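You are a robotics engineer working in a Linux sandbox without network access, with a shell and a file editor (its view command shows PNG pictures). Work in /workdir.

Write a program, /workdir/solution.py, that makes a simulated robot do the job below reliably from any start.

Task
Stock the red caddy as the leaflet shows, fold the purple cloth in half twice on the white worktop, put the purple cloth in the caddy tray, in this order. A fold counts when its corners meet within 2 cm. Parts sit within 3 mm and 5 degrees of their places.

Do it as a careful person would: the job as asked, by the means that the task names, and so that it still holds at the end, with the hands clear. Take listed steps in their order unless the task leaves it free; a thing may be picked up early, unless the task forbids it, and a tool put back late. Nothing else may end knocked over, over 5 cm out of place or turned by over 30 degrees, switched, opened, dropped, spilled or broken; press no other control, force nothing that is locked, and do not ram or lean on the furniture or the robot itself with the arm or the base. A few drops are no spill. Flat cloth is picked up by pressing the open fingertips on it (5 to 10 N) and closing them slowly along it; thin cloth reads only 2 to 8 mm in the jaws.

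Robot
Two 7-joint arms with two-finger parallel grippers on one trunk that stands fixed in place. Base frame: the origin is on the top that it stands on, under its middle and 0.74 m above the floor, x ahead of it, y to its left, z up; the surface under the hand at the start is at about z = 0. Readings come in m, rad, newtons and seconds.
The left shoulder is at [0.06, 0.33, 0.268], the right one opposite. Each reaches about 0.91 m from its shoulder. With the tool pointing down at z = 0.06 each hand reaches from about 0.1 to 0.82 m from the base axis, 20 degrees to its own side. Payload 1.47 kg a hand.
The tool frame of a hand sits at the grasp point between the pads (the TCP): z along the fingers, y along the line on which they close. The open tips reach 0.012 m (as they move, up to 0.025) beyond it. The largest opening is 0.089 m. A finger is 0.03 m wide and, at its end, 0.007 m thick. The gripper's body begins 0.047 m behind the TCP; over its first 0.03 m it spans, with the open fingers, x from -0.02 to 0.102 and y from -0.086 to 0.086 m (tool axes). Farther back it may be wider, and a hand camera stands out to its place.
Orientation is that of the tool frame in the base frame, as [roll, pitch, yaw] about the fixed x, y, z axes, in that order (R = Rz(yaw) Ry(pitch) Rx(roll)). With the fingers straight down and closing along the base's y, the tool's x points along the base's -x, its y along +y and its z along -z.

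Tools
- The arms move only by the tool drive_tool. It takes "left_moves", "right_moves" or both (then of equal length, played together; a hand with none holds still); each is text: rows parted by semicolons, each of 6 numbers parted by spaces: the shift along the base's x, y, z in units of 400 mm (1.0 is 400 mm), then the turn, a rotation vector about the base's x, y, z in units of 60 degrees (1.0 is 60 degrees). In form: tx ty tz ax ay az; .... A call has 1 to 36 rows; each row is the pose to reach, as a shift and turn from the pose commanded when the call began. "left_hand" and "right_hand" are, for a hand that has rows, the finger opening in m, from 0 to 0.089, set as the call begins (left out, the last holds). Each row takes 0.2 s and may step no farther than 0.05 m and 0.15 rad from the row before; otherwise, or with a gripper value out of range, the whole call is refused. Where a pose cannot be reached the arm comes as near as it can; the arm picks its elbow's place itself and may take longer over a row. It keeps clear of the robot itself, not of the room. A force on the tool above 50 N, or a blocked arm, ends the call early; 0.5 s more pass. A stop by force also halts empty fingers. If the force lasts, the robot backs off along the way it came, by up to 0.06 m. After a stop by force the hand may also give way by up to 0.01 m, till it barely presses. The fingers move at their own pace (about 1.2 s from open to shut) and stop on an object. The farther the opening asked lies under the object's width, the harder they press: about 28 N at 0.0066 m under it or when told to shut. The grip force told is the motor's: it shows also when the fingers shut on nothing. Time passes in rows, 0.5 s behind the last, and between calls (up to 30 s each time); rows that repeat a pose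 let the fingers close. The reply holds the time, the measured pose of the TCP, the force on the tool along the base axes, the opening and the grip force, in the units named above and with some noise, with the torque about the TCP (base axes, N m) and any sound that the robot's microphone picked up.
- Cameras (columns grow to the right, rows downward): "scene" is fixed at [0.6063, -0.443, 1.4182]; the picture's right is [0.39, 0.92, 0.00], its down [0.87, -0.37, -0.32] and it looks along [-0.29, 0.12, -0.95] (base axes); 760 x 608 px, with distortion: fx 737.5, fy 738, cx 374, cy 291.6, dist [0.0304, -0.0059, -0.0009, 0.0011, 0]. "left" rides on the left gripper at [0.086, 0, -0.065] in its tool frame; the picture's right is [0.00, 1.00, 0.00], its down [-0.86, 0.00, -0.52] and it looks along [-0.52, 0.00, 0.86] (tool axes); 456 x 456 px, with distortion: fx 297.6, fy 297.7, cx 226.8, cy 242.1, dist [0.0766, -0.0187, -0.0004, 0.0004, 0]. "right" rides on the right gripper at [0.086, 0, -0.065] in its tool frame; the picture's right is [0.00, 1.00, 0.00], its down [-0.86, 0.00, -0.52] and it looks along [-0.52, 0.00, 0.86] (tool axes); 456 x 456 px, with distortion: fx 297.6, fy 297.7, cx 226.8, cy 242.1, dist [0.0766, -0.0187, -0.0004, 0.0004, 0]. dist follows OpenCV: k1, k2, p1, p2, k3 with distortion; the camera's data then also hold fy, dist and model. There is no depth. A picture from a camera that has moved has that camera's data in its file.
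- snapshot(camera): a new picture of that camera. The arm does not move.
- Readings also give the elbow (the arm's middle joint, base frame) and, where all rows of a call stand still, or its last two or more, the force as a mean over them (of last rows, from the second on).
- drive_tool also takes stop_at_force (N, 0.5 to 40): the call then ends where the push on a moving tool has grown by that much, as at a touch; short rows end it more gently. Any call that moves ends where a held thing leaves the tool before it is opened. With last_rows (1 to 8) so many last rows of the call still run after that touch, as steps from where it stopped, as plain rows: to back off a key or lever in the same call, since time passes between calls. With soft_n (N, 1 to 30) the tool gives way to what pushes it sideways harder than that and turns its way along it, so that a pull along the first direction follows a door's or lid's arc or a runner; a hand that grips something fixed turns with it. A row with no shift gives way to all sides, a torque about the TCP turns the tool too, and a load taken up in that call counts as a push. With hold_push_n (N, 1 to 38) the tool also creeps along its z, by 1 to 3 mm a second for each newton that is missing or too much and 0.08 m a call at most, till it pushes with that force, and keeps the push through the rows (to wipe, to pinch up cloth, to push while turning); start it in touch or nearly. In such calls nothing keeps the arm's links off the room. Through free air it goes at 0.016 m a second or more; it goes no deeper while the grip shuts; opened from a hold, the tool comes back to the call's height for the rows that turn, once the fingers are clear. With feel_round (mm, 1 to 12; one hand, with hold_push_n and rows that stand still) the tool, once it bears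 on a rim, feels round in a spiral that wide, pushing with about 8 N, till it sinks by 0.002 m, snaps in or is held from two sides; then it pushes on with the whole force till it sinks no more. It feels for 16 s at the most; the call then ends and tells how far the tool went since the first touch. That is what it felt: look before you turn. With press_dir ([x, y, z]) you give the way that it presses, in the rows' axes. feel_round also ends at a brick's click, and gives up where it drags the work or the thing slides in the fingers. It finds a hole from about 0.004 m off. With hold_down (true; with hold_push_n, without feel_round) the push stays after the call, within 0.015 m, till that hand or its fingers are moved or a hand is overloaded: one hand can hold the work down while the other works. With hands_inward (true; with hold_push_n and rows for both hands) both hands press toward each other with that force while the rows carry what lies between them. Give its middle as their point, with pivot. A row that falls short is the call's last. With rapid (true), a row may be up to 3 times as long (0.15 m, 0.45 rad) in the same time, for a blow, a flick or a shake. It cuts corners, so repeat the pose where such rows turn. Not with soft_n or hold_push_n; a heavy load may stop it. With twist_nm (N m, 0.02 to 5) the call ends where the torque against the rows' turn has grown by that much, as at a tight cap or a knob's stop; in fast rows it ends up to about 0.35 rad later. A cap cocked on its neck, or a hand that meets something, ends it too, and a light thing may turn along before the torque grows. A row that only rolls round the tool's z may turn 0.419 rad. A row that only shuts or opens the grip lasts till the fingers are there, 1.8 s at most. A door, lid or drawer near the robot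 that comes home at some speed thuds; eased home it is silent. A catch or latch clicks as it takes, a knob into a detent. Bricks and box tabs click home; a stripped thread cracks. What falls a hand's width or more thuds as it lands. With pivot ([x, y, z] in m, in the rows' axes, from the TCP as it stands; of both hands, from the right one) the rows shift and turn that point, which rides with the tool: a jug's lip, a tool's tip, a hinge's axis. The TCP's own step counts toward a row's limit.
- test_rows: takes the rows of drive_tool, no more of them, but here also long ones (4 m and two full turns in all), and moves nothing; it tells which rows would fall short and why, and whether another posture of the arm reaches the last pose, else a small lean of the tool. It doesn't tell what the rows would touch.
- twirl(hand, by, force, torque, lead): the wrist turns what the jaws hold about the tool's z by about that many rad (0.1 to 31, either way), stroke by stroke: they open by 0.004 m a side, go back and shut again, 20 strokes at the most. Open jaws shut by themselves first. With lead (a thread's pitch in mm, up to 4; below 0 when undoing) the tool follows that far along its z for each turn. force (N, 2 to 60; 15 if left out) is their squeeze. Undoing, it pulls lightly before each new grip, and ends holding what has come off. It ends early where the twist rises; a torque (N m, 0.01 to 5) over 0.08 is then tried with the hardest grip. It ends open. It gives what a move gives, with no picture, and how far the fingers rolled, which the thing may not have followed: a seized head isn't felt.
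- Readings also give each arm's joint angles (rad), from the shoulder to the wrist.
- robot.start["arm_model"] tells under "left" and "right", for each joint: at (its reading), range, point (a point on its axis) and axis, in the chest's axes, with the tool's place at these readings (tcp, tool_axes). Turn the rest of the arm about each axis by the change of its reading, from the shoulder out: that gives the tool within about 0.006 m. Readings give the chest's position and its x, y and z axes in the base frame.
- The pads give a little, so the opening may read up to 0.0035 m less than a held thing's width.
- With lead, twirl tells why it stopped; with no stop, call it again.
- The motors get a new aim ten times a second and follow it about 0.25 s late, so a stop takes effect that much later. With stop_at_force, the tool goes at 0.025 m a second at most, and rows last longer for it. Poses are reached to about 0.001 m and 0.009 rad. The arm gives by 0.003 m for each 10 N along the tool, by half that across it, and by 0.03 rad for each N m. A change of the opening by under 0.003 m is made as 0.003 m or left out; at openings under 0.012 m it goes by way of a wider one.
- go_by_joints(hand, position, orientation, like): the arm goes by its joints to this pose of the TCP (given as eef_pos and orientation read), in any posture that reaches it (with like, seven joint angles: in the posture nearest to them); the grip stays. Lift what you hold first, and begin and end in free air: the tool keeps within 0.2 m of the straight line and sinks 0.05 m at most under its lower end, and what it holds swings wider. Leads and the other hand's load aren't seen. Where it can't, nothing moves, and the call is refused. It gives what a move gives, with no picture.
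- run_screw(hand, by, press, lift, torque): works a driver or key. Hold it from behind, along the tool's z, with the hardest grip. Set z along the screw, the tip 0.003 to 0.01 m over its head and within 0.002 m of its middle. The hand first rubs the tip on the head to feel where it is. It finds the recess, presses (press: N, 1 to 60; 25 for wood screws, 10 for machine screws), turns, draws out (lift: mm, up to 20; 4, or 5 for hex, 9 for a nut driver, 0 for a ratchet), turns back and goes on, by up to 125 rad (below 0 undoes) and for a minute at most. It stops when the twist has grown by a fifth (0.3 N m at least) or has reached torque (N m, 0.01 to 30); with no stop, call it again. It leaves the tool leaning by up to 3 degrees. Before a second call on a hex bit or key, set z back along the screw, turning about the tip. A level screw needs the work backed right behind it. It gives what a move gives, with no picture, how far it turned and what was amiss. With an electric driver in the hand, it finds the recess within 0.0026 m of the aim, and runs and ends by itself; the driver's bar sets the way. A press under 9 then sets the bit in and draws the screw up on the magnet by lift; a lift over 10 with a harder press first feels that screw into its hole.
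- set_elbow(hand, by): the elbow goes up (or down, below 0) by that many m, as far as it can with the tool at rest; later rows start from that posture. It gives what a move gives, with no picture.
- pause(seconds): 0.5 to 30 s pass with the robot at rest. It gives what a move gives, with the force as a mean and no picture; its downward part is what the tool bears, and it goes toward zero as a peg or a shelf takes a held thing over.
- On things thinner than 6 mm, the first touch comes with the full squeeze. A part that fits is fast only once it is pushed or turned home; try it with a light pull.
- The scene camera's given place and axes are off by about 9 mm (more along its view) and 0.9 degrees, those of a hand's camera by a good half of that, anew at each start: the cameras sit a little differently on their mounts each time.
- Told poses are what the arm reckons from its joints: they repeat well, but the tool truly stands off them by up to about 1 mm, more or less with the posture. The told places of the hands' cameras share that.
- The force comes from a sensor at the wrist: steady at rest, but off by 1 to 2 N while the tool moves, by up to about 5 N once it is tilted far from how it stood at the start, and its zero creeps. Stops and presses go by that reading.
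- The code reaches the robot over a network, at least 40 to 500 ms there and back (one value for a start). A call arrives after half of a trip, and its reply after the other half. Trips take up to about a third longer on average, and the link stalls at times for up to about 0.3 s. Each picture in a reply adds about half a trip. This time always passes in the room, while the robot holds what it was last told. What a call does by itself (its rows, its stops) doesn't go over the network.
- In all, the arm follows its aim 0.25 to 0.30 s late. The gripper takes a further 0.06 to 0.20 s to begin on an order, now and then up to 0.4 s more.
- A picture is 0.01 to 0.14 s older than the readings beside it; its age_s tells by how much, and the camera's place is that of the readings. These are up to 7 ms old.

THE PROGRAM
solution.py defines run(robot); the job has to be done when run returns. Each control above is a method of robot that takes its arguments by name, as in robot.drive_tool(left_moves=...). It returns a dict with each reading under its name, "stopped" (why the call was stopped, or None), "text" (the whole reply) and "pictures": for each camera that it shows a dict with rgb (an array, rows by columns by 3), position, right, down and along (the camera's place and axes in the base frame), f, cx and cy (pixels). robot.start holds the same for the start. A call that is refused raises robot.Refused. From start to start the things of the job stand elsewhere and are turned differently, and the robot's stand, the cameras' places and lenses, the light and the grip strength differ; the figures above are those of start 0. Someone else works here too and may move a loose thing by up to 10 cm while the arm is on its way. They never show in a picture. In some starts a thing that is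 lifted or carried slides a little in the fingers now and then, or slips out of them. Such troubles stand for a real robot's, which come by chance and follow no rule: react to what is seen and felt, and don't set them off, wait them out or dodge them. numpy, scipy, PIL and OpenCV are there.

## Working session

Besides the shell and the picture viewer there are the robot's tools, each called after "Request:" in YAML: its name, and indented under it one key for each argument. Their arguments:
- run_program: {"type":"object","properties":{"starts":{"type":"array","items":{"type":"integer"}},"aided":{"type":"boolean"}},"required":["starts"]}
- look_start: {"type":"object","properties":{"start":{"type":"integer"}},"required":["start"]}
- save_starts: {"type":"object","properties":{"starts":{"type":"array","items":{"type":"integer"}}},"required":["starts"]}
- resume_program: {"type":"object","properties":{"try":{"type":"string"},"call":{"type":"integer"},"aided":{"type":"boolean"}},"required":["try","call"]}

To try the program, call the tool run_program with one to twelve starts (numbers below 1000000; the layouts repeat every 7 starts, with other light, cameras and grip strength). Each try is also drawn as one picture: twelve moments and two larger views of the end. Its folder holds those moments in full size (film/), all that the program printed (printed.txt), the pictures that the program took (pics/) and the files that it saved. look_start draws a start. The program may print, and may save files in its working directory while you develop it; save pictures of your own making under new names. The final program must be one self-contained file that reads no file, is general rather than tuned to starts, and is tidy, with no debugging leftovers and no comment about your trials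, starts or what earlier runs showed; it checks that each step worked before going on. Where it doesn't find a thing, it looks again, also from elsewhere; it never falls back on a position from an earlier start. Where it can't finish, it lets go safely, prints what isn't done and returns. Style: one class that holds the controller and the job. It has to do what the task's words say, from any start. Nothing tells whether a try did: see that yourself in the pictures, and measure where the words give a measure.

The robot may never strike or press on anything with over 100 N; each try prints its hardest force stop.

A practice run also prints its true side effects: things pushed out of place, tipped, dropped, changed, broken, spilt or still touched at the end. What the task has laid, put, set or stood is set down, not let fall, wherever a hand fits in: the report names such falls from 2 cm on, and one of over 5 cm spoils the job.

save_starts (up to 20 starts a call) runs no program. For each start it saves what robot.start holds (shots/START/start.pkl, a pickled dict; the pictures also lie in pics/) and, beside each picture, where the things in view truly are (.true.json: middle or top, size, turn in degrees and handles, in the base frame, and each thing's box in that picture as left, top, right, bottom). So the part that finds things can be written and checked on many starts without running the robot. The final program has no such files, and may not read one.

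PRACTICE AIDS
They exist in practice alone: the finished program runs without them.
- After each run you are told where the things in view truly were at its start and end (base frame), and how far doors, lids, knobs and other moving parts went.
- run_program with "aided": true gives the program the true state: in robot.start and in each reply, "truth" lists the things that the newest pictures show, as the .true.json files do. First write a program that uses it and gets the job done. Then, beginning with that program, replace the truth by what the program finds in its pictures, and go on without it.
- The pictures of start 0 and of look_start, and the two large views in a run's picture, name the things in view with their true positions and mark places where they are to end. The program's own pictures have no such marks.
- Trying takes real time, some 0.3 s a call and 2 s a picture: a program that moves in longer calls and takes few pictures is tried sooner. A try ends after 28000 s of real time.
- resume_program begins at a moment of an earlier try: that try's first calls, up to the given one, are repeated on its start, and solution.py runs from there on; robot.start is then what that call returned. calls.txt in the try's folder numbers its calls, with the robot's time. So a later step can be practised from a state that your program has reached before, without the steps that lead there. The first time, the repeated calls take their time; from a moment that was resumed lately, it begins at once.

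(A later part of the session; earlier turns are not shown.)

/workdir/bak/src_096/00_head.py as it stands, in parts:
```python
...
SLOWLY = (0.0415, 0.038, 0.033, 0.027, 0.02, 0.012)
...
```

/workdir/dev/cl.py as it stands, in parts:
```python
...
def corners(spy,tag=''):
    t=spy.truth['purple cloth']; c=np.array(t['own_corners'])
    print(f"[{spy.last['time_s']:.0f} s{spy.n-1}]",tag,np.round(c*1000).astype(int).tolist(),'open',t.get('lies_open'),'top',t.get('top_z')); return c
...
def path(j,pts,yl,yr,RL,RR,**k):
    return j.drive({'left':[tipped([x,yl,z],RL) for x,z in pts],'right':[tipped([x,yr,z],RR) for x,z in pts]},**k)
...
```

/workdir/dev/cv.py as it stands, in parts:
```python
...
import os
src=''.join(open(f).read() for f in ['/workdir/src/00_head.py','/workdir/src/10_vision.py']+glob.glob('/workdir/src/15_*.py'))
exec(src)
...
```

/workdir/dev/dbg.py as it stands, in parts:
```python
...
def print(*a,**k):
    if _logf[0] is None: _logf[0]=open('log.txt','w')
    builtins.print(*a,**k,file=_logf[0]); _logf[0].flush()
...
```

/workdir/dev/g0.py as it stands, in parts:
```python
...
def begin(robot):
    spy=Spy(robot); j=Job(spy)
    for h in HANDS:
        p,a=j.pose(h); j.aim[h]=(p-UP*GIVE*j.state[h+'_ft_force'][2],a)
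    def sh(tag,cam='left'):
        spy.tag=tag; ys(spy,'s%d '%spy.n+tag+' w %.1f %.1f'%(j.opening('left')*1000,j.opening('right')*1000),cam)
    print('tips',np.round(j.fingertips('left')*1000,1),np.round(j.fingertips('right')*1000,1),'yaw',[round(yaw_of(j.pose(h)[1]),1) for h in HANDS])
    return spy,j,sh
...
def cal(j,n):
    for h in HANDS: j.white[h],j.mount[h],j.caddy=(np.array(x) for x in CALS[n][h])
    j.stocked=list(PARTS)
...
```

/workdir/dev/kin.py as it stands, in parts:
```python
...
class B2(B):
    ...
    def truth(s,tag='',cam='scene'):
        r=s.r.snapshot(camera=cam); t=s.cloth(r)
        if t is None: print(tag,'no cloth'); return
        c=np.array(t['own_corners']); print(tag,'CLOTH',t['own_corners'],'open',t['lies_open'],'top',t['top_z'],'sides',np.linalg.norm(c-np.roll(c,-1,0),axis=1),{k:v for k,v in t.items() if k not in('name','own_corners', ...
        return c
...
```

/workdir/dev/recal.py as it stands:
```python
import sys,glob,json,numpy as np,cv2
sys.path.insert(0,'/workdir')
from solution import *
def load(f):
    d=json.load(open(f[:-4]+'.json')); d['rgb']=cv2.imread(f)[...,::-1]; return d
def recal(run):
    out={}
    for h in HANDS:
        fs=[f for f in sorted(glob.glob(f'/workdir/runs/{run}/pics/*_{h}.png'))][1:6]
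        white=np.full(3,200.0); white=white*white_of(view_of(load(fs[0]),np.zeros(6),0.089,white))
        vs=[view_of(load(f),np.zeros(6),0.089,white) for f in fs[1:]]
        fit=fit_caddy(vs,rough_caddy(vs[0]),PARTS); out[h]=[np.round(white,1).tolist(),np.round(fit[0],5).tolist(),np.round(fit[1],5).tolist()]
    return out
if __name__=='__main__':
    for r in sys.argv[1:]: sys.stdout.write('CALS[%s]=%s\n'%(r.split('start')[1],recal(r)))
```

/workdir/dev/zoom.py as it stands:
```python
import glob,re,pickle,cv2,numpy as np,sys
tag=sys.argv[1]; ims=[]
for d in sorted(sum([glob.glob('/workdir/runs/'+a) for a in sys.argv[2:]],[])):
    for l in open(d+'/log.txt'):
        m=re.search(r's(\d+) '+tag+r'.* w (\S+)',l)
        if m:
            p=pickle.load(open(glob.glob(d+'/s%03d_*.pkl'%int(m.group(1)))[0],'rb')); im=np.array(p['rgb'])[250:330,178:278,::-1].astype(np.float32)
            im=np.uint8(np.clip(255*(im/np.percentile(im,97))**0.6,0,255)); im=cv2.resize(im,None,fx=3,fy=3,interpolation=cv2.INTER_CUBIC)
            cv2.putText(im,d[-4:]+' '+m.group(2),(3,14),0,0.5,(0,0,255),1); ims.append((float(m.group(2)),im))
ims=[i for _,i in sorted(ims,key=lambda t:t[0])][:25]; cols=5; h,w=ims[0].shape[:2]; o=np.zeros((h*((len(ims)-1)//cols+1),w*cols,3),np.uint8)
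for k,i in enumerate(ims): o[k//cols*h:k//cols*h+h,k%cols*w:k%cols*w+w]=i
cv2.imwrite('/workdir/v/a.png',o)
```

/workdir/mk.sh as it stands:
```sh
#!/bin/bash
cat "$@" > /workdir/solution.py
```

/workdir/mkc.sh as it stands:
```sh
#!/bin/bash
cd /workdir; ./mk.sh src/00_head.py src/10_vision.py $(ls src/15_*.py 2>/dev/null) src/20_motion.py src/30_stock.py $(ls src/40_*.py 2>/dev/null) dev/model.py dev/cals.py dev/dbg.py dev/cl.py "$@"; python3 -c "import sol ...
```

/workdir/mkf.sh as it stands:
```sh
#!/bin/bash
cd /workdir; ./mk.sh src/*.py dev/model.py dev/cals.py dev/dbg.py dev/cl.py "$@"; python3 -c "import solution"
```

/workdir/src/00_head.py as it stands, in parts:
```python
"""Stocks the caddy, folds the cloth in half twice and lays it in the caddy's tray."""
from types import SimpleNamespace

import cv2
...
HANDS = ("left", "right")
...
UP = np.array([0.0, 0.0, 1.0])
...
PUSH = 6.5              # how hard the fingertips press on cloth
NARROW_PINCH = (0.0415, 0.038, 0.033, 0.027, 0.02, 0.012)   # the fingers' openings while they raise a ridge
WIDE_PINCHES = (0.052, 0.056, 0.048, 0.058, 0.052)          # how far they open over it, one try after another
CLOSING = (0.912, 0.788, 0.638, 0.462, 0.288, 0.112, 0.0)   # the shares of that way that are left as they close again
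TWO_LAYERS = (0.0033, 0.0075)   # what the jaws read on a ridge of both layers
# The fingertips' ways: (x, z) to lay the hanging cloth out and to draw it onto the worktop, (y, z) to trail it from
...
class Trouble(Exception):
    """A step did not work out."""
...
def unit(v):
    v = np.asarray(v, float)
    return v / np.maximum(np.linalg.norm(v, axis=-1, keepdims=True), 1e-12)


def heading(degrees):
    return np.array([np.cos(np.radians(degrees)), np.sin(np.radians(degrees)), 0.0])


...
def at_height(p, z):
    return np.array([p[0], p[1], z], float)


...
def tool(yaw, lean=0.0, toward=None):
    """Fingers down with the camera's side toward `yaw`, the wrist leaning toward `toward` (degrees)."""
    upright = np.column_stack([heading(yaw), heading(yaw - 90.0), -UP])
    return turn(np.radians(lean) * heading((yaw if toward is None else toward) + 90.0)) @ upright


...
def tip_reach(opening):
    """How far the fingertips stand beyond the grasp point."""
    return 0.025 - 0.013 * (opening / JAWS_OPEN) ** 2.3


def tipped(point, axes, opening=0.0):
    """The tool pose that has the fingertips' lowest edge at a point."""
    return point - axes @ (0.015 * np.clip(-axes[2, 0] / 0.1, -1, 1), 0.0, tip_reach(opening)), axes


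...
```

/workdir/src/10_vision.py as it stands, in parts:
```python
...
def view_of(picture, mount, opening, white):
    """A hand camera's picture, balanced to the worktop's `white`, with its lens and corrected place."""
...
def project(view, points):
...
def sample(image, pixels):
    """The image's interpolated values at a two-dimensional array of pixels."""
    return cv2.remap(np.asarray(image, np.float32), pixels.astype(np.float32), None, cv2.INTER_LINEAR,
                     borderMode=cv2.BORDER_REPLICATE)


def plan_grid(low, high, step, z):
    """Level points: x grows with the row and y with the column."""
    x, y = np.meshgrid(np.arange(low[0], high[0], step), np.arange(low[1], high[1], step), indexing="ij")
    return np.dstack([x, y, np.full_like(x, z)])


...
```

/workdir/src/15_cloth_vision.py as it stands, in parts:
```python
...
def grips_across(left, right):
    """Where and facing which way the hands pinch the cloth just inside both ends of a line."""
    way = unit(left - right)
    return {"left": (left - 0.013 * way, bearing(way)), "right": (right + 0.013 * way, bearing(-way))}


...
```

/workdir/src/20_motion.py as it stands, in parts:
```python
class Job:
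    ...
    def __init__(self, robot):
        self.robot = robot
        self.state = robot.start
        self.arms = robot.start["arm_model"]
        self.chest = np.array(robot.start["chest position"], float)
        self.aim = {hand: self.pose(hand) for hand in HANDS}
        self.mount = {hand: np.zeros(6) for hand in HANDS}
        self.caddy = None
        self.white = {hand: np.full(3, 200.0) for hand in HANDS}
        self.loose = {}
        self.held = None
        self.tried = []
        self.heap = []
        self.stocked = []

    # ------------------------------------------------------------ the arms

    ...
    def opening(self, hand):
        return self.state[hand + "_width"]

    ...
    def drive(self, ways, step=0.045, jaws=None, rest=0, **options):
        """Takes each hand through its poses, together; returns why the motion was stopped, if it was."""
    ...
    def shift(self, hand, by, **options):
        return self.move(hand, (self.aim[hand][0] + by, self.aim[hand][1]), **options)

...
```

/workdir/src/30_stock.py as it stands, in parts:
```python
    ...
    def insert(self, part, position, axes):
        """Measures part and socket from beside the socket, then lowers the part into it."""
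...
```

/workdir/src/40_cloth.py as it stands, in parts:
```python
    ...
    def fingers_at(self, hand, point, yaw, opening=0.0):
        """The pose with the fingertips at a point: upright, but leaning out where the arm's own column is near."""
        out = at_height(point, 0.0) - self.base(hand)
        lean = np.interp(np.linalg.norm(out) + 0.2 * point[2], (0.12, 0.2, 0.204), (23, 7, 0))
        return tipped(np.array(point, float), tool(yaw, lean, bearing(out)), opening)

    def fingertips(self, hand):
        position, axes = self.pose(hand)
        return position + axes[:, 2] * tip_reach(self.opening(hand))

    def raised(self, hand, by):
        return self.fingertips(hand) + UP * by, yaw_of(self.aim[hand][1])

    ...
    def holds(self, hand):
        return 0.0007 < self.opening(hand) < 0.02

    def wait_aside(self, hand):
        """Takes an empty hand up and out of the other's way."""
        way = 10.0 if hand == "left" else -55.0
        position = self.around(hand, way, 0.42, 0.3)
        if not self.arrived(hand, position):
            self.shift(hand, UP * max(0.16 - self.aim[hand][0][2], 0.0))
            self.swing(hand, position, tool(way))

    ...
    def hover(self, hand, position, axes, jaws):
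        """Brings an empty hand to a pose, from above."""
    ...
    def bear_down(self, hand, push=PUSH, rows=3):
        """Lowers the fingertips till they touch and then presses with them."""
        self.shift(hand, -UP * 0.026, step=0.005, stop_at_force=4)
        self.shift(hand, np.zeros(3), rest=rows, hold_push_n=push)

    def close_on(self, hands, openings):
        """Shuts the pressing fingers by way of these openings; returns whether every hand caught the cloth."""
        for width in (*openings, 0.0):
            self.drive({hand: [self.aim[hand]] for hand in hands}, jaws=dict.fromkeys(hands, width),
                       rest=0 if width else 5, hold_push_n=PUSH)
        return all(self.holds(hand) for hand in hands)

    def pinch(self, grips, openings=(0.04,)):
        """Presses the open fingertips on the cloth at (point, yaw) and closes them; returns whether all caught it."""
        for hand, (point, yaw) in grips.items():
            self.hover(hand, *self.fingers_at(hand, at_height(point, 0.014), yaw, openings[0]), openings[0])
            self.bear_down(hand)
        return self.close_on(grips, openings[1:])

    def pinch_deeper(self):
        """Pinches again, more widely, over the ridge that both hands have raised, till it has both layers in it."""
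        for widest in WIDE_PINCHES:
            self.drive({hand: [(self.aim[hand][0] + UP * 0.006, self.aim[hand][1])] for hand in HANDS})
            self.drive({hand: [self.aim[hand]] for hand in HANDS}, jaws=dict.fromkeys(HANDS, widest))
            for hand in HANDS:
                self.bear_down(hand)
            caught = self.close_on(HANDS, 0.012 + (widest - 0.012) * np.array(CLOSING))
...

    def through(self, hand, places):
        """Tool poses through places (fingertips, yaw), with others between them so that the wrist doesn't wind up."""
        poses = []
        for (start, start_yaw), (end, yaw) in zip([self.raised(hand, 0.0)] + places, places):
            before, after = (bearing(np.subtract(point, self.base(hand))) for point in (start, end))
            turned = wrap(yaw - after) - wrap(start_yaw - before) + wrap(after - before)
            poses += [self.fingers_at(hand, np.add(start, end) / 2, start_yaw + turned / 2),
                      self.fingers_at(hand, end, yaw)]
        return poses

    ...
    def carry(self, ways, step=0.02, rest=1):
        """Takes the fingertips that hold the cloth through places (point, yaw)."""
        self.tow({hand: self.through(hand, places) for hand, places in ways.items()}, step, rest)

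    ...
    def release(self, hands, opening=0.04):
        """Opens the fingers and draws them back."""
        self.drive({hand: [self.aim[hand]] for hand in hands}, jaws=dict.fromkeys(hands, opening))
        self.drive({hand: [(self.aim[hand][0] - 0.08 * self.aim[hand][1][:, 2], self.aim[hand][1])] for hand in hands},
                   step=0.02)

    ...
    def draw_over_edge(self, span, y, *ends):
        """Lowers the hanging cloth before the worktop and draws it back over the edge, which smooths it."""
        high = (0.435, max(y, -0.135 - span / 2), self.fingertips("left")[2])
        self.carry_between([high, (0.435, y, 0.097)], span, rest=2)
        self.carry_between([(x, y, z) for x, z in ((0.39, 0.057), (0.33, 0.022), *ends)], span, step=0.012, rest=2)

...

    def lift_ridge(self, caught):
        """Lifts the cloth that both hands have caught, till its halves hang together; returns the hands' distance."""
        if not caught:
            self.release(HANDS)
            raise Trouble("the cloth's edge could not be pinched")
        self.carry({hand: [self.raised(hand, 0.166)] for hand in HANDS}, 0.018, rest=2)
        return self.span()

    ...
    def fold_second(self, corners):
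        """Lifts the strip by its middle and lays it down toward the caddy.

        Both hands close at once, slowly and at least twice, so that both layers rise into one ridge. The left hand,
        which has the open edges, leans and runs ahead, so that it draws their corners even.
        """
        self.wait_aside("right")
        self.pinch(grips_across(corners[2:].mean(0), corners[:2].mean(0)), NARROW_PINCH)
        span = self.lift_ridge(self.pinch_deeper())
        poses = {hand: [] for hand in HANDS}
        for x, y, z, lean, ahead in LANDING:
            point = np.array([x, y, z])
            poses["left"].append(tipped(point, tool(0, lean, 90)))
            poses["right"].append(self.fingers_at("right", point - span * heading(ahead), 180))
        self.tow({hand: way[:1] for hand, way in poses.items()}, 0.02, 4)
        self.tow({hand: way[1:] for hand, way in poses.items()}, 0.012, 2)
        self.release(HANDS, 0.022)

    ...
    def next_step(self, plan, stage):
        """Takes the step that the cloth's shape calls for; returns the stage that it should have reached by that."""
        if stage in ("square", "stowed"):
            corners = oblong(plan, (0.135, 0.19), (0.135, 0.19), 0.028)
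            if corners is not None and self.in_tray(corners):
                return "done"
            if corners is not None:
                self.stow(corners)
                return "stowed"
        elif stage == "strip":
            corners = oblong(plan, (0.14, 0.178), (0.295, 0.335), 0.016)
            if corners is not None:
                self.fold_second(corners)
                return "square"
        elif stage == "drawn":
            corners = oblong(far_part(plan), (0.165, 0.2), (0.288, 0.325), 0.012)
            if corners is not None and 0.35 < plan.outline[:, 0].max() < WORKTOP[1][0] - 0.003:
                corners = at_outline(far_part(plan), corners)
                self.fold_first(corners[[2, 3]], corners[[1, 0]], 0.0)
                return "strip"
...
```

View /workdir/v/a.png

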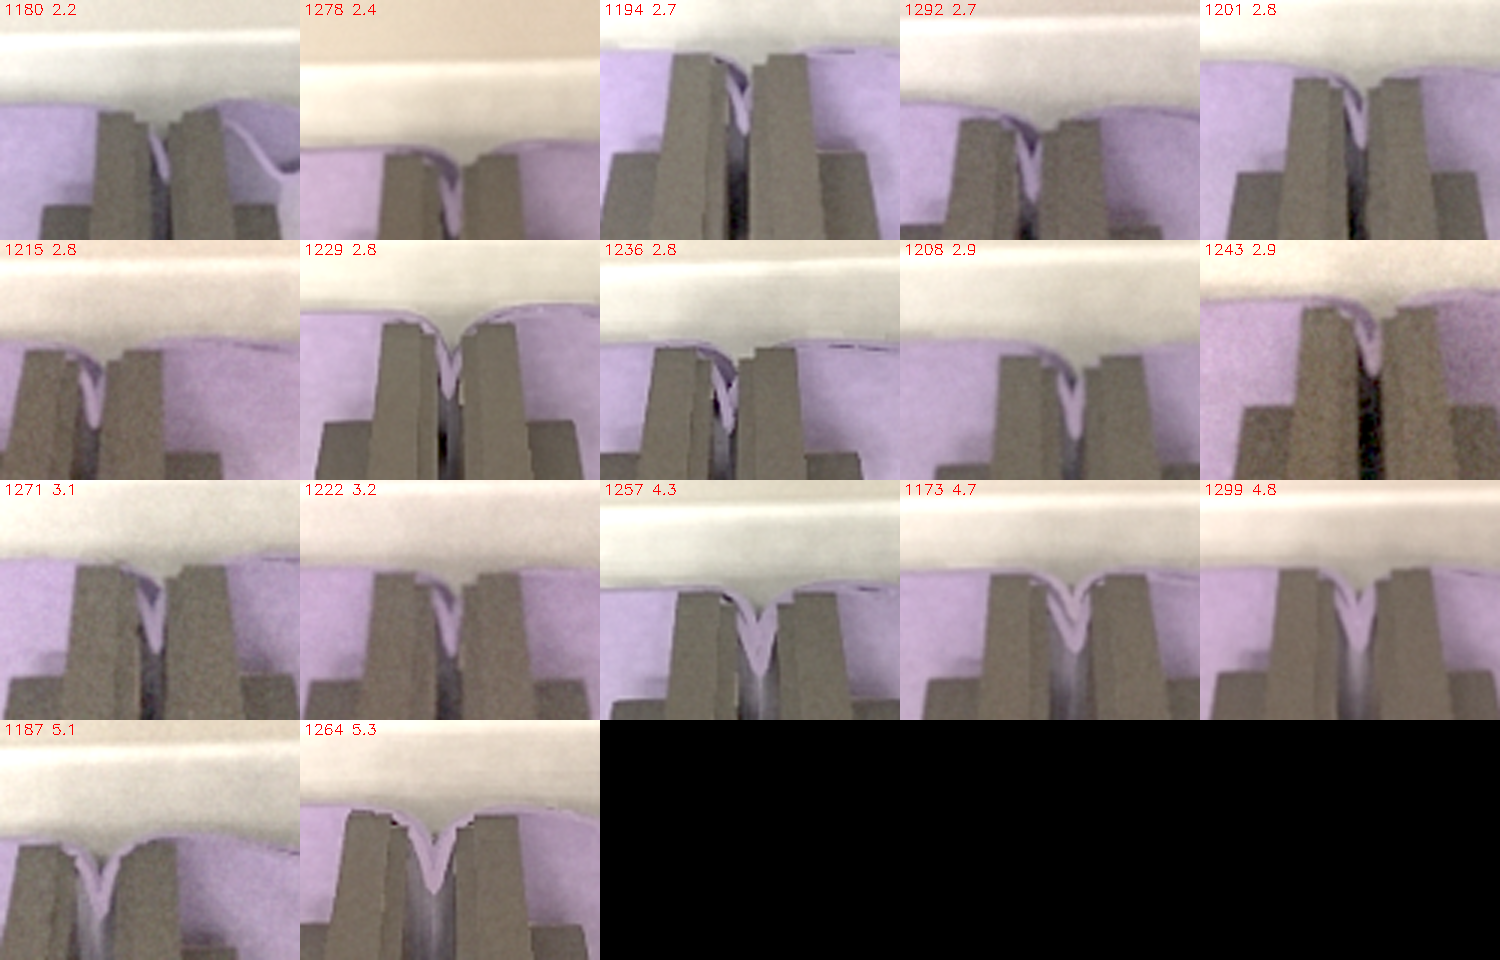

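```bash
cd /workdir && cat >> dev/g0.py <<'EOF'
def off(spy,tag,cam='left'):
    spy.tag=tag; spy.snapshot(camera=cam); c=np.array(spy.truth['purple cloth']['own_corners'])*1000
    print('s%d'%(spy.n-1),tag,'y',np.round(c[:,1]).astype(int),'x',np.round(c[:,0]).astype(int),'off %.1f'%((c[0,1]+c[1,1]-c[2,1]-c[3,1])/2)); return c/1000
EOF
cat > dev/g1.py <<'EOF'
def run(robot):
    spy,j,sh=begin(robot); cal(j,163)
    j.shift('left',UP*0.03); off(spy,'free')
    for d in ((0.004,0),(0.004,0),(-0.012,0),(-0.012,0),(0.004,0),(0.004,0),(0.006,0),(0,0.01),(0,-0.02)):
        j.shift('right',np.array([*d,0.0]),step=0.003,rest=1,hold_push_n=PUSH); off(spy,'%s'%(d,))
    j.shift('right',UP*0.02); off(spy,'up')
EOF
./mkf.sh dev/g0.py dev/g1.py
```

```text
(no output)
```

Request:
resume_program:
  try: "097_start163"
  call: 226
  aided: true

```text
start 163: the program ran to its end; ended at 484 s after 22 calls; force stops 0; side effects: none; picture: runs/101_start163/film.png
truly, at the start (base frame, m): cleaner can middle [0.177, -0.435, 0.067], turned 121.0 degrees; dye can middle [0.081, -0.662, 0.067], turned 121.0 degrees; developer can middle [0.086, -0.477, 0.067], turned 155.0 degrees; pocket lamp middle [0.163, -0.543, 0.052], turned 89.0 degrees; marking crayon middle [0.228, -0.609, 0.043], turned 125.0 degrees; purple cloth middle [0.227, -0.266, 0.019], its own corners [[0.198, -0.319, 0.001], [0.143, -0.22, 0.001], [0.334, -0.243, 0.001], [0.223, -0.389, 0.002]], 28% lying open; white worktop top [0.044, -0.24, 0.0], turned 90.0 degrees; caddy tray top [0.255, 0.095, 0.004], turned 90.0 degrees; red caddy middle [0.217, 0.095, 0.021], turned 90.0 degrees; clipboard middle [-0.148, -0.73, 0.009], turned 94.0 degrees
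truly, at the end (base frame, m): cleaner can middle [0.107, -0.003, 0.071], turned 159.0 degrees; dye can middle [0.108, 0.059, 0.071], turned -69.0 degrees; developer can middle [0.107, 0.156, 0.071], turned -52.0 degrees; pocket lamp middle [0.107, 0.108, 0.056], turned -124.0 degrees; marking crayon middle [0.108, 0.205, 0.047], turned 107.0 degrees; purple cloth middle [0.318, -0.239, 0.002], its own corners [[0.39, -0.4, 0.001], [0.389, -0.086, 0.006], [0.39, -0.083, 0.01], [0.391, -0.394, 0.002]], 51% lying open; white worktop top [0.044, -0.24, 0.0], turned 90.0 degrees; caddy tray top [0.255, 0.095, 0.004], turned 90.0 degrees; red caddy middle [0.217, 0.095, 0.021], turned 90.0 degrees; leaflet middle [-0.165, -0.213, 0.133], turned 87.0 degrees
```

```bash
cd /workdir; for d in $(ls -d runs/* | tail -1); do echo $d; cat $d/log.txt | sed 's/  */ /g'; done
```

```text
runs/101_start163
tips [ 384.4 -234.3 4.6] [ 254.2 -231.1 3.1] yaw [-0.8, 179.2]
s0 free y [-394 -83 -80 -388] x [393 397 398 394] off -4.5
s1 (0.004, 0) y [-395 -83 -79 -389] x [393 398 399 395] off -5.0
s2 (0.004, 0) y [-396 -82 -78 -390] x [394 398 400 395] off -5.0
s3 (-0.012, 0) y [-395 -83 -79 -388] x [393 398 399 394] off -5.5
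s4 (-0.012, 0) y [-393 -85 -82 -387] x [382 388 389 384] off -4.5
s5 (0.004, 0) y [-393 -85 -81 -387] x [382 388 389 383] off -5.0
s6 (0.004, 0) y [-394 -84 -80 -388] x [382 388 389 383] off -5.0
s7 (0.006, 0) y [-395 -83 -79 -389] x [382 389 390 384] off -5.0
s8 (0, 0.01) y [-393 -78 -75 -387] x [381 392 393 382] off -4.5
s9 (0, -0.02) y [-400 -86 -82 -394] x [389 389 390 391] off -5.0
s10 up y [-400 -86 -83 -394] x [390 389 390 391] off -4.5
```

```bash
cd /workdir && python3 - <<'EOF'
import sys,glob,cv2,numpy as np
sys.path.insert(0,'dev')
from recal import *
rows=[]
for n in (163,169,162):
    f=sorted(glob.glob(f'runs/097_start{n}/pics/*.png'))[-3]; c=recal(f'097_start{n}')['right']
    v=view_of(load(f),np.array(c[1]),0.089,np.array(c[0])); g=plan_grid((0.22,-0.41),(0.42,-0.06),0.0005,0.002)[::-1,::-1]
    im=np.dstack([sample(v.rgb[...,k],project(v,g)) for k in (2,1,0)]); im=np.uint8(np.clip(im*330,0,255)); rows.append(np.hstack([im[:,:200],im[:,-200:]]))
cv2.imwrite('v/a.png',cv2.resize(np.hstack(rows),None,fx=1.3,fy=1.3,interpolation=cv2.INTER_CUBIC))
EOF
```

```text
(no output)
```

View /workdir/v/a.png

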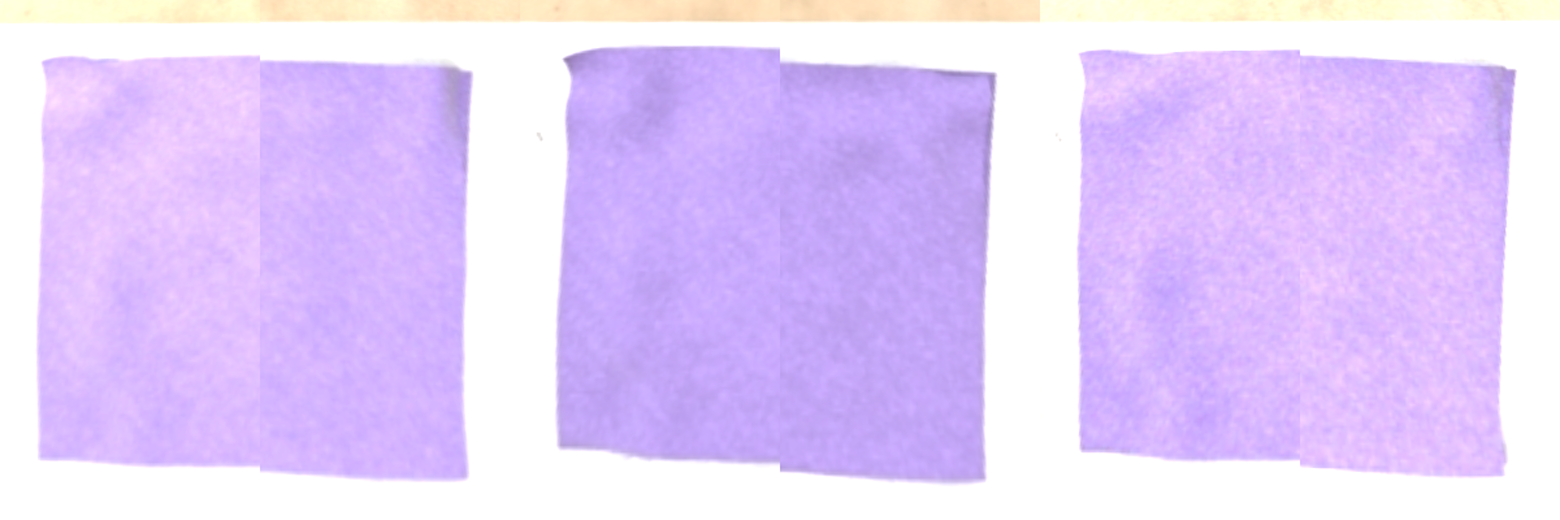

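```bash
cd /workdir && cat >> dev/g0.py <<'EOF'
def sched(w):
    return [w]+[0.012+(w-0.012)*s for s in ((0.881,0.712,0.508,0.271,0.0) if w>0.037 else (0.82,0.58,0.3,0.0))]
def nip_trial(j,spy,c,**kw):
    P=dict(w=0.0415,dy=0.0,s=0.0,push=PUSH,roll=0.0,inset=0.0,first=0,ease=0,yaw=0.0,up=0.0,pitch=0.0,wr=0.0415); P.update(kw)
    xm=c[:,0].mean(); yc=c[2:,1].mean(); th=(c[1,0]+c[2,0]-c[0,0]-c[3,0])/2/0.312
    pts={'left':np.array([xm-0.0111-P['inset'],yc-0.0003+P['dy'],0.014]),'right':np.array([xm-0.1413,yc+0.0012+0.13*th,0.014])}
    yaw=-np.degrees(th); ws={'left':sched(P['w']),'right':sched(P['wr'])}
    R=tool(yaw+P['yaw'],P['roll'],90) if not P['pitch'] else tool(yaw+P['yaw'],P['pitch'],0)
    j.drive({'left':[tipped(pts['left']+UP*0.01*P['first'],R,P['w']) if P['pitch'] else (pts['left']+UP*0.01*P['first']-R[:,2]*tip_reach(P['w']),R)],'right':[j.fingers_at('right',pts['right'],yaw+180,P['wr'])]},jaws={h:ws[h][0] for h in HANDS},rest=1,step=0.02)
    def shut(H):
        n=len(ws[H[0]]); last=ws[H[0]][0]
        for k in range(1,n+1):
            w={h:ws[h][k] if k<len(ws[h]) else 0.0 for h in H}; d=heading(-90)*P['s']*(last-max(w[H[0]],0.012))*('left' in H); last=max(w[H[0]],0.012)
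            if P['ease'] and 'left' in H and w['left']<P['ease']:
                if P['ease']<1: j.shift('left',UP*(0.002+P['up']))
                j.drive({h:[j.aim[h]] for h in H},jaws=dict.fromkeys(H,0.0),rest=3); return
            j.drive({h:[(j.aim[h][0]+d,j.aim[h][1])] for h in H},jaws=w,rest=0 if k<n else 3,hold_push_n=P['push'] if 'left' in H else PUSH)
    if P['first']:
        j.bear_down('right'); shut(['right'])
        if P['first']>1: j.shift('right',UP*0.001*P['first'])
        j.shift('left',-UP*0.006); j.bear_down('left',P['push']); shut(['left'])
    else:
        j.bear_down('left',P['push']); j.bear_down('right'); shut(list(HANDS))
    spy.tag='T'; spy.snapshot(camera='left'); e=np.array(spy.truth['purple cloth']['own_corners'])
    print('s%d T'%(spy.n-1),re.sub(r"[{}' ]",'',str(kw)),'w %.1f %.1f'%(j.opening('left')*1000,j.opening('right')*1000),'moved',np.round(np.abs(e-c)[:,1]*1000).astype(int),'off %.1f'%((c[0,1]+c[1,1]-c[2,1]-c[3,1])*500),'x %d th %.1f'%(xm*1000,yaw))
    return P
def restore(j,spy,P):
    if P['ease'] or P['first']>1:
        for h in HANDS:
            if j.state[h+'_ft_force'][2]<3: j.bear_down(h,PUSH,1)
    j.drive({h:[(j.aim[h][0]+heading(90)*P['s']*0.0295,j.aim[h][1])] for h in HANDS},jaws=dict.fromkeys(HANDS,0.042),rest=1)
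    j.drive({h:[(j.aim[h][0]+UP*0.012,j.aim[h][1])] for h in HANDS})
    spy.snapshot(camera='left'); return np.array(spy.truth['purple cloth']['own_corners'])
EOF
cat > dev/g1.py <<'EOF'
def run(robot):
    spy,j,sh=begin(robot); cal(j,163)
    j.drive({h:[(j.aim[h][0]+UP*0.012,j.aim[h][1])] for h in HANDS}); c=off(spy,'free')
    for kw in (dict(dy=-0.003),dict(first=1,w=0.032,dy=-0.002),dict(push=3),dict(ease=0.019),dict(roll=2),dict(roll=-2),dict(inset=-0.01),dict(push=13),dict(s=0.5),dict(first=10,w=0.032,dy=-0.002),dict(dy=0.003),dict()):
        P=nip_trial(j,spy,c,**kw); c=restore(j,spy,P)
EOF
./mkf.sh dev/g0.py dev/g1.py
```

```text
(no output)
```

Request:
resume_program:
  try: "097_start163"
  call: 226
  aided: true

```text
start 163: the program ran to its end; ended at 779 s after 199 calls; force stops 0; side effects: none; picture: runs/102_start163/film.png
truly, at the start (base frame, m): cleaner can middle [0.177, -0.435, 0.067], turned 121.0 degrees; dye can middle [0.081, -0.662, 0.067], turned 121.0 degrees; developer can middle [0.086, -0.477, 0.067], turned 155.0 degrees; pocket lamp middle [0.163, -0.543, 0.052], turned 89.0 degrees; marking crayon middle [0.228, -0.609, 0.043], turned 125.0 degrees; purple cloth middle [0.227, -0.266, 0.019], its own corners [[0.198, -0.319, 0.001], [0.143, -0.22, 0.001], [0.334, -0.243, 0.001], [0.223, -0.389, 0.002]], 28% lying open; white worktop top [0.044, -0.24, 0.0], turned 90.0 degrees; caddy tray top [0.255, 0.095, 0.004], turned 90.0 degrees; red caddy middle [0.217, 0.095, 0.021], turned 90.0 degrees; clipboard middle [-0.148, -0.73, 0.009], turned 94.0 degrees
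truly, at the end (base frame, m): cleaner can middle [0.107, -0.003, 0.071], turned 159.0 degrees; dye can middle [0.108, 0.059, 0.071], turned -69.0 degrees; developer can middle [0.107, 0.156, 0.071], turned -52.0 degrees; pocket lamp middle [0.107, 0.108, 0.056], turned -124.0 degrees; marking crayon middle [0.108, 0.205, 0.047], turned 107.0 degrees; purple cloth middle [0.325, -0.254, 0.004], its own corners [[0.336, -0.42, 0.002], [0.416, -0.123, 0.007], [0.423, -0.134, 0.01], [0.351, -0.404, 0.002]], 45% lying open; white worktop top [0.044, -0.24, 0.0], turned 90.0 degrees; caddy tray top [0.255, 0.095, 0.004], turned 90.0 degrees; red caddy middle [0.217, 0.095, 0.021], turned 90.0 degrees; leaflet middle [-0.165, -0.213, 0.133], turned 87.0 degrees
```

```bash
cd /workdir; for d in $(ls -d runs/* | tail -1); do echo $d; cat $d/log.txt | sed 's/  */ /g'; done; python3 dev/zoom.py T '102_*'
```

```text
runs/102_start163
tips [ 384.4 -234.3 4.6] [ 254.2 -231.1 3.1] yaw [-0.8, 179.2]
s0 free y [-394 -83 -80 -388] x [393 397 398 394] off -4.5
s1 T dy:-0.003 w 4.8 4.5 moved [ 9 17 17 9] off -4.5 x 395 th -0.7
s3 T first:1,w:0.032,dy:-0.002 w 5.8 3.8 moved [ 9 12 12 8] off -5.5 x 398 th -2.8
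s5 T push:3 w 4.8 7.7 moved [10 13 13 10] off -5.0 x 400 th -3.6
s7 T ease:0.019 w 4.8 3.5 moved [14 14 13 18] off -4.5 x 391 th -2.7
s9 T roll:2 w 4.5 3.5 moved [14 17 22 16] off -7.0 x 391 th -1.9
s11 T roll:-2 w 4.5 3.5 moved [13 14 19 13] off -5.5 x 396 th -2.4
s13 T inset:-0.01 w 3.8 3.5 moved [14 19 19 13] off -3.0 x 391 th -4.0
s15 T push:13 w 3.5 3.8 moved [10 23 23 9] off -3.0 x 392 th -5.3
s17 T s:0.5 w 3.5 2.6 moved [ 1 27 32 1] off -2.5 x 387 th -7.0
s19 T first:10,w:0.032,dy:-0.002 w 0.0 2.9 moved [7 4 3 5] off 0.0 x 388 th -7.3
s21 T dy:0.003 w 3.5 2.6 moved [11 18 17 11] off 0.0 x 384 th -12.1
s23 T w 3.8 1.9 moved [13 17 18 18] off -0.0 x 383 th -13.0
```

```bash
cd /workdir && mkdir -p bak/src_097 && cp src/*.py bak/src_097/ && python3 - <<'EOF'
def sub(f,a,b):
    s=open(f).read(); assert s.count(a)==1,(f,a,s.count(a)); open(f,'w').write(s.replace(a,b))
F='src/40_cloth.py'
s=open(F).read()
a=s.index("    def close_on(self"); b=s.index("    def through(self")
s=s[:a]+'''    def pinch(self, grips, openings=(0.04,)):
        """Presses the open fingertips on the cloth at (point, yaw) and closes them along it, through these openings.

        Returns whether every hand caught it.
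        """
        for hand, (point, yaw) in grips.items():
            self.hover(hand, *self.fingers_at(hand, at_height(point, 0.014), yaw, openings[0]), openings[0])
            self.bear_down(hand)
        for width in (*openings[1:], 0.0):
            self.drive({hand: [self.aim[hand]] for hand in grips}, jaws=dict.fromkeys(grips, width),
                       rest=0 if width else 5, hold_push_n=PUSH)
        return all(self.holds(hand) for hand in grips)

'''+s[b:]
a=s.index("    def lift_ridge(self"); b=s.index("        poses = {hand: [] for hand in HANDS}")
s=s[:a]+'''    def lift_ridge(self):
        """Lifts the cloth in both hands till its halves hang together; returns the hands' distance."""
        self.carry({hand: [self.raised(hand, 0.169 - self.fingertips(hand)[2])] for hand in HANDS}, 0.018, rest=2)
        return self.span()

    def fold_first(self, hem, beyond, extra):
        """Lifts the spread cloth by its middle and draws it back onto the worktop over the edge.

        The middle is measured from a hem's left and right corner toward places beyond them on the cloth's sides.
        """
        half = np.linalg.norm(hem[0] - hem[1]) / 2 + extra
        grips = grips_across(*(hem + half * unit(beyond - hem)))
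        if not all(self.pinch({hand: grips[hand]}) for hand in ("right", "left")):
            self.release(HANDS)
            raise Trouble("the cloth's edge could not be pinched")
        self.draw_over_edge(self.lift_ridge(), -0.235, (0.25, 0.005))
        self.release(HANDS)

    def pinch_strip(self, corners, aside):
        """Pinches the strip at both ends of its middle line; returns whether both hands have both layers.

        The hands close at once and slowly, so that the layers rise into one ridge. They never lie quite even at
        the open edges, so the left hand goes down a little `aside`, toward the lower layer's middle.
        """
        grips = grips_across(corners[2:].mean(0), corners[:2].mean(0))
        point, yaw = grips["left"]
        self.wait_aside("right")
        self.pinch(dict(grips, left=(point + aside * heading(yaw + 90), yaw)), SLOWLY)
        self.drive({hand: [self.fingers_at(hand, at_height(point, 0.014), yaw)] for hand, (point, yaw) in grips.items()},
                   step=0.006, rest=2)
        if all(TWO_LAYERS[0] < self.opening(hand) < TWO_LAYERS[1] for hand in HANDS):
            return True
        print(f"Trying again: the jaws read {self.opening('left')} and {self.opening('right')} m, not two layers each")
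        for hand in HANDS:
            self.bear_down(hand)
        self.release(HANDS, SLOWLY[0])
        return False

    def fold_second(self):
        """Lifts the pinched strip and lays it down toward the caddy.

        The left hand, which has the open edges, leans and runs ahead, so that it draws their corners even.
        """
        span = self.lift_ridge()
'''+s[b:]
open(F,'w').write(s)
sub(F,'''            if corners is not None:
                self.fold_second(corners)
                return "square"
''','''            if corners is not None:
                if not self.pinch_strip(corners, next(self.asides)):
                    return "strip"
                self.fold_second()
                return "square"
''')
H='src/00_head.py'
s=open(H).read()
a=s.index("NARROW_PINCH ="); b=s.index("TWO_LAYERS =")
s=s[:a]+'''SLOWLY = (0.0415, 0.038, 0.033, 0.027, 0.02, 0.012)     # the fingers' openings while they raise a ridge in the strip
ASIDES = (-0.003, -0.004, -0.002, -0.003, 0.0, 0.003)   # where along the strip the left hand tries that, one by one
'''+s[b:]
open(H,'w').write(s)
sub(H,"from types import SimpleNamespace\n","from itertools import cycle\nfrom types import SimpleNamespace\n")
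sub(H,"        self.stocked = []\n","        self.stocked = []\n        self.asides = cycle(ASIDES)\n")
sub(F,"""        self.drive({hand: [self.fingers_at(hand, at_height(point, 0.014), yaw)] for hand, (point, yaw) in grips.items()},
                   step=0.006, rest=2)""","""        self.drive({hand: [self.fingers_at(hand, at_height(at, 0.014), way)] for hand, (at, way) in grips.items()},
                   step=0.006, rest=2)""")
EOF
./mk.sh src/*.py; awk 'length>120{print FILENAME":"FNR": "length}' src/*.py; python3 -c "import solution"; grep -h "pinch left\|pinch right" runs/096_start12[5-7]*/log.txt | cut -c1-100 | head -12
```

```text
src/40_cloth.py:300: 121
     pinch left [ 344 -238    0] yaw -13 w 1.4
     pinch right [ 328 -373    1] yaw -63 w 2.5
     pinch right [ 344 -379    1] yaw -88 w 2.5
     pinch left [333 -99   1] yaw 92 w 2.5
     pinch left [ 345 -237    0] yaw -11 w 1.7
     pinch right [ 325 -372    1] yaw -59 w 2.5
     pinch right [ 345 -374    1] yaw -88 w 2.8
     pinch left [334 -93   1] yaw 92 w 2.5
     pinch left [ 345 -240    0] yaw -13 w 1.7
     pinch right [ 327 -372    1] yaw -63 w 2.5
     pinch right [ 346 -386    1] yaw -88 w 2.5
     pinch left [ 335 -105    2] yaw 92 w 2.5
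Traceback (most recent call last):
  File "<stdin>", line 84, in <module>
  File "<stdin>", line 2, in sub
AssertionError: ('src/00_head.py', '        self.stocked = []\n', 0)
```

```bash
cd /workdir && python3 - <<'EOF'
def sub(f,a,b):
    s=open(f).read(); assert s.count(a)==1,(f,a,s.count(a)); open(f,'w').write(s.replace(a,b))
F='src/40_cloth.py'; H='src/00_head.py'
print(repr(open(H).read()[-120:]), repr(open('src/20_motion.py').read()[:200]))
import glob
for f in glob.glob('src/*.py'):
    if "        self.stocked = []\n" in open(f).read(): sub(f,"        self.stocked = []\n","        self.stocked = []\n        self.asides = cycle(ASIDES)\n")
sub(F,"""        self.drive({hand: [self.fingers_at(hand, at_height(point, 0.014), yaw)] for hand, (point, yaw) in grips.items()},
                   step=0.006, rest=2)""","""        self.drive({hand: [self.fingers_at(hand, at_height(at, 0.014), way)] for hand, (at, way) in grips.items()},
                   step=0.006, rest=2)""")
EOF
./mk.sh src/*.py; awk 'length>120{print FILENAME":"FNR": "length}' src/*.py; python3 -c "import solution"; grep -n "asides\|cycle\|close_on\|NARROW" solution.py; cp solution.py bak/solution_103.py
```

```text
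'ddy, z) + np.multiply.outer(across, heading(caddy[2])) \\\n        + np.multiply.outer(along, heading(caddy[2] + 90.0))\n\n\n' 'class Job:\n    """Drives the two arms through the whole job."""\n\n    def __init__(self, robot):\n        self.robot = robot\n        self.state = robot.start\n        self.arms = robot.start["arm_model"]'
2:from itertools import cycle
736:        self.asides = cycle(ASIDES)
1034:        def search(slides, tilts, asides):
1035:            slide, tilt, aside = (g.reshape(-1, 1) for g in np.meshgrid(slides, np.radians(tilts), asides))
1426:            asides = (0.0 * UP, 0.05 * away, 0.05 * UP + 0.09 * unit(away + unit(at_height(start - high, 0.0))))
1427:            if not any(self.swing(hand, high + aside, axes) for aside in asides):
1744:                if not self.pinch_strip(corners, next(self.asides)):
```

```bash
cd /workdir && cmp solution.py bak/solution_103.py && wc solution.py && python3 -c "import solution"
```

```text
 1807 11614 97527 solution.py
```

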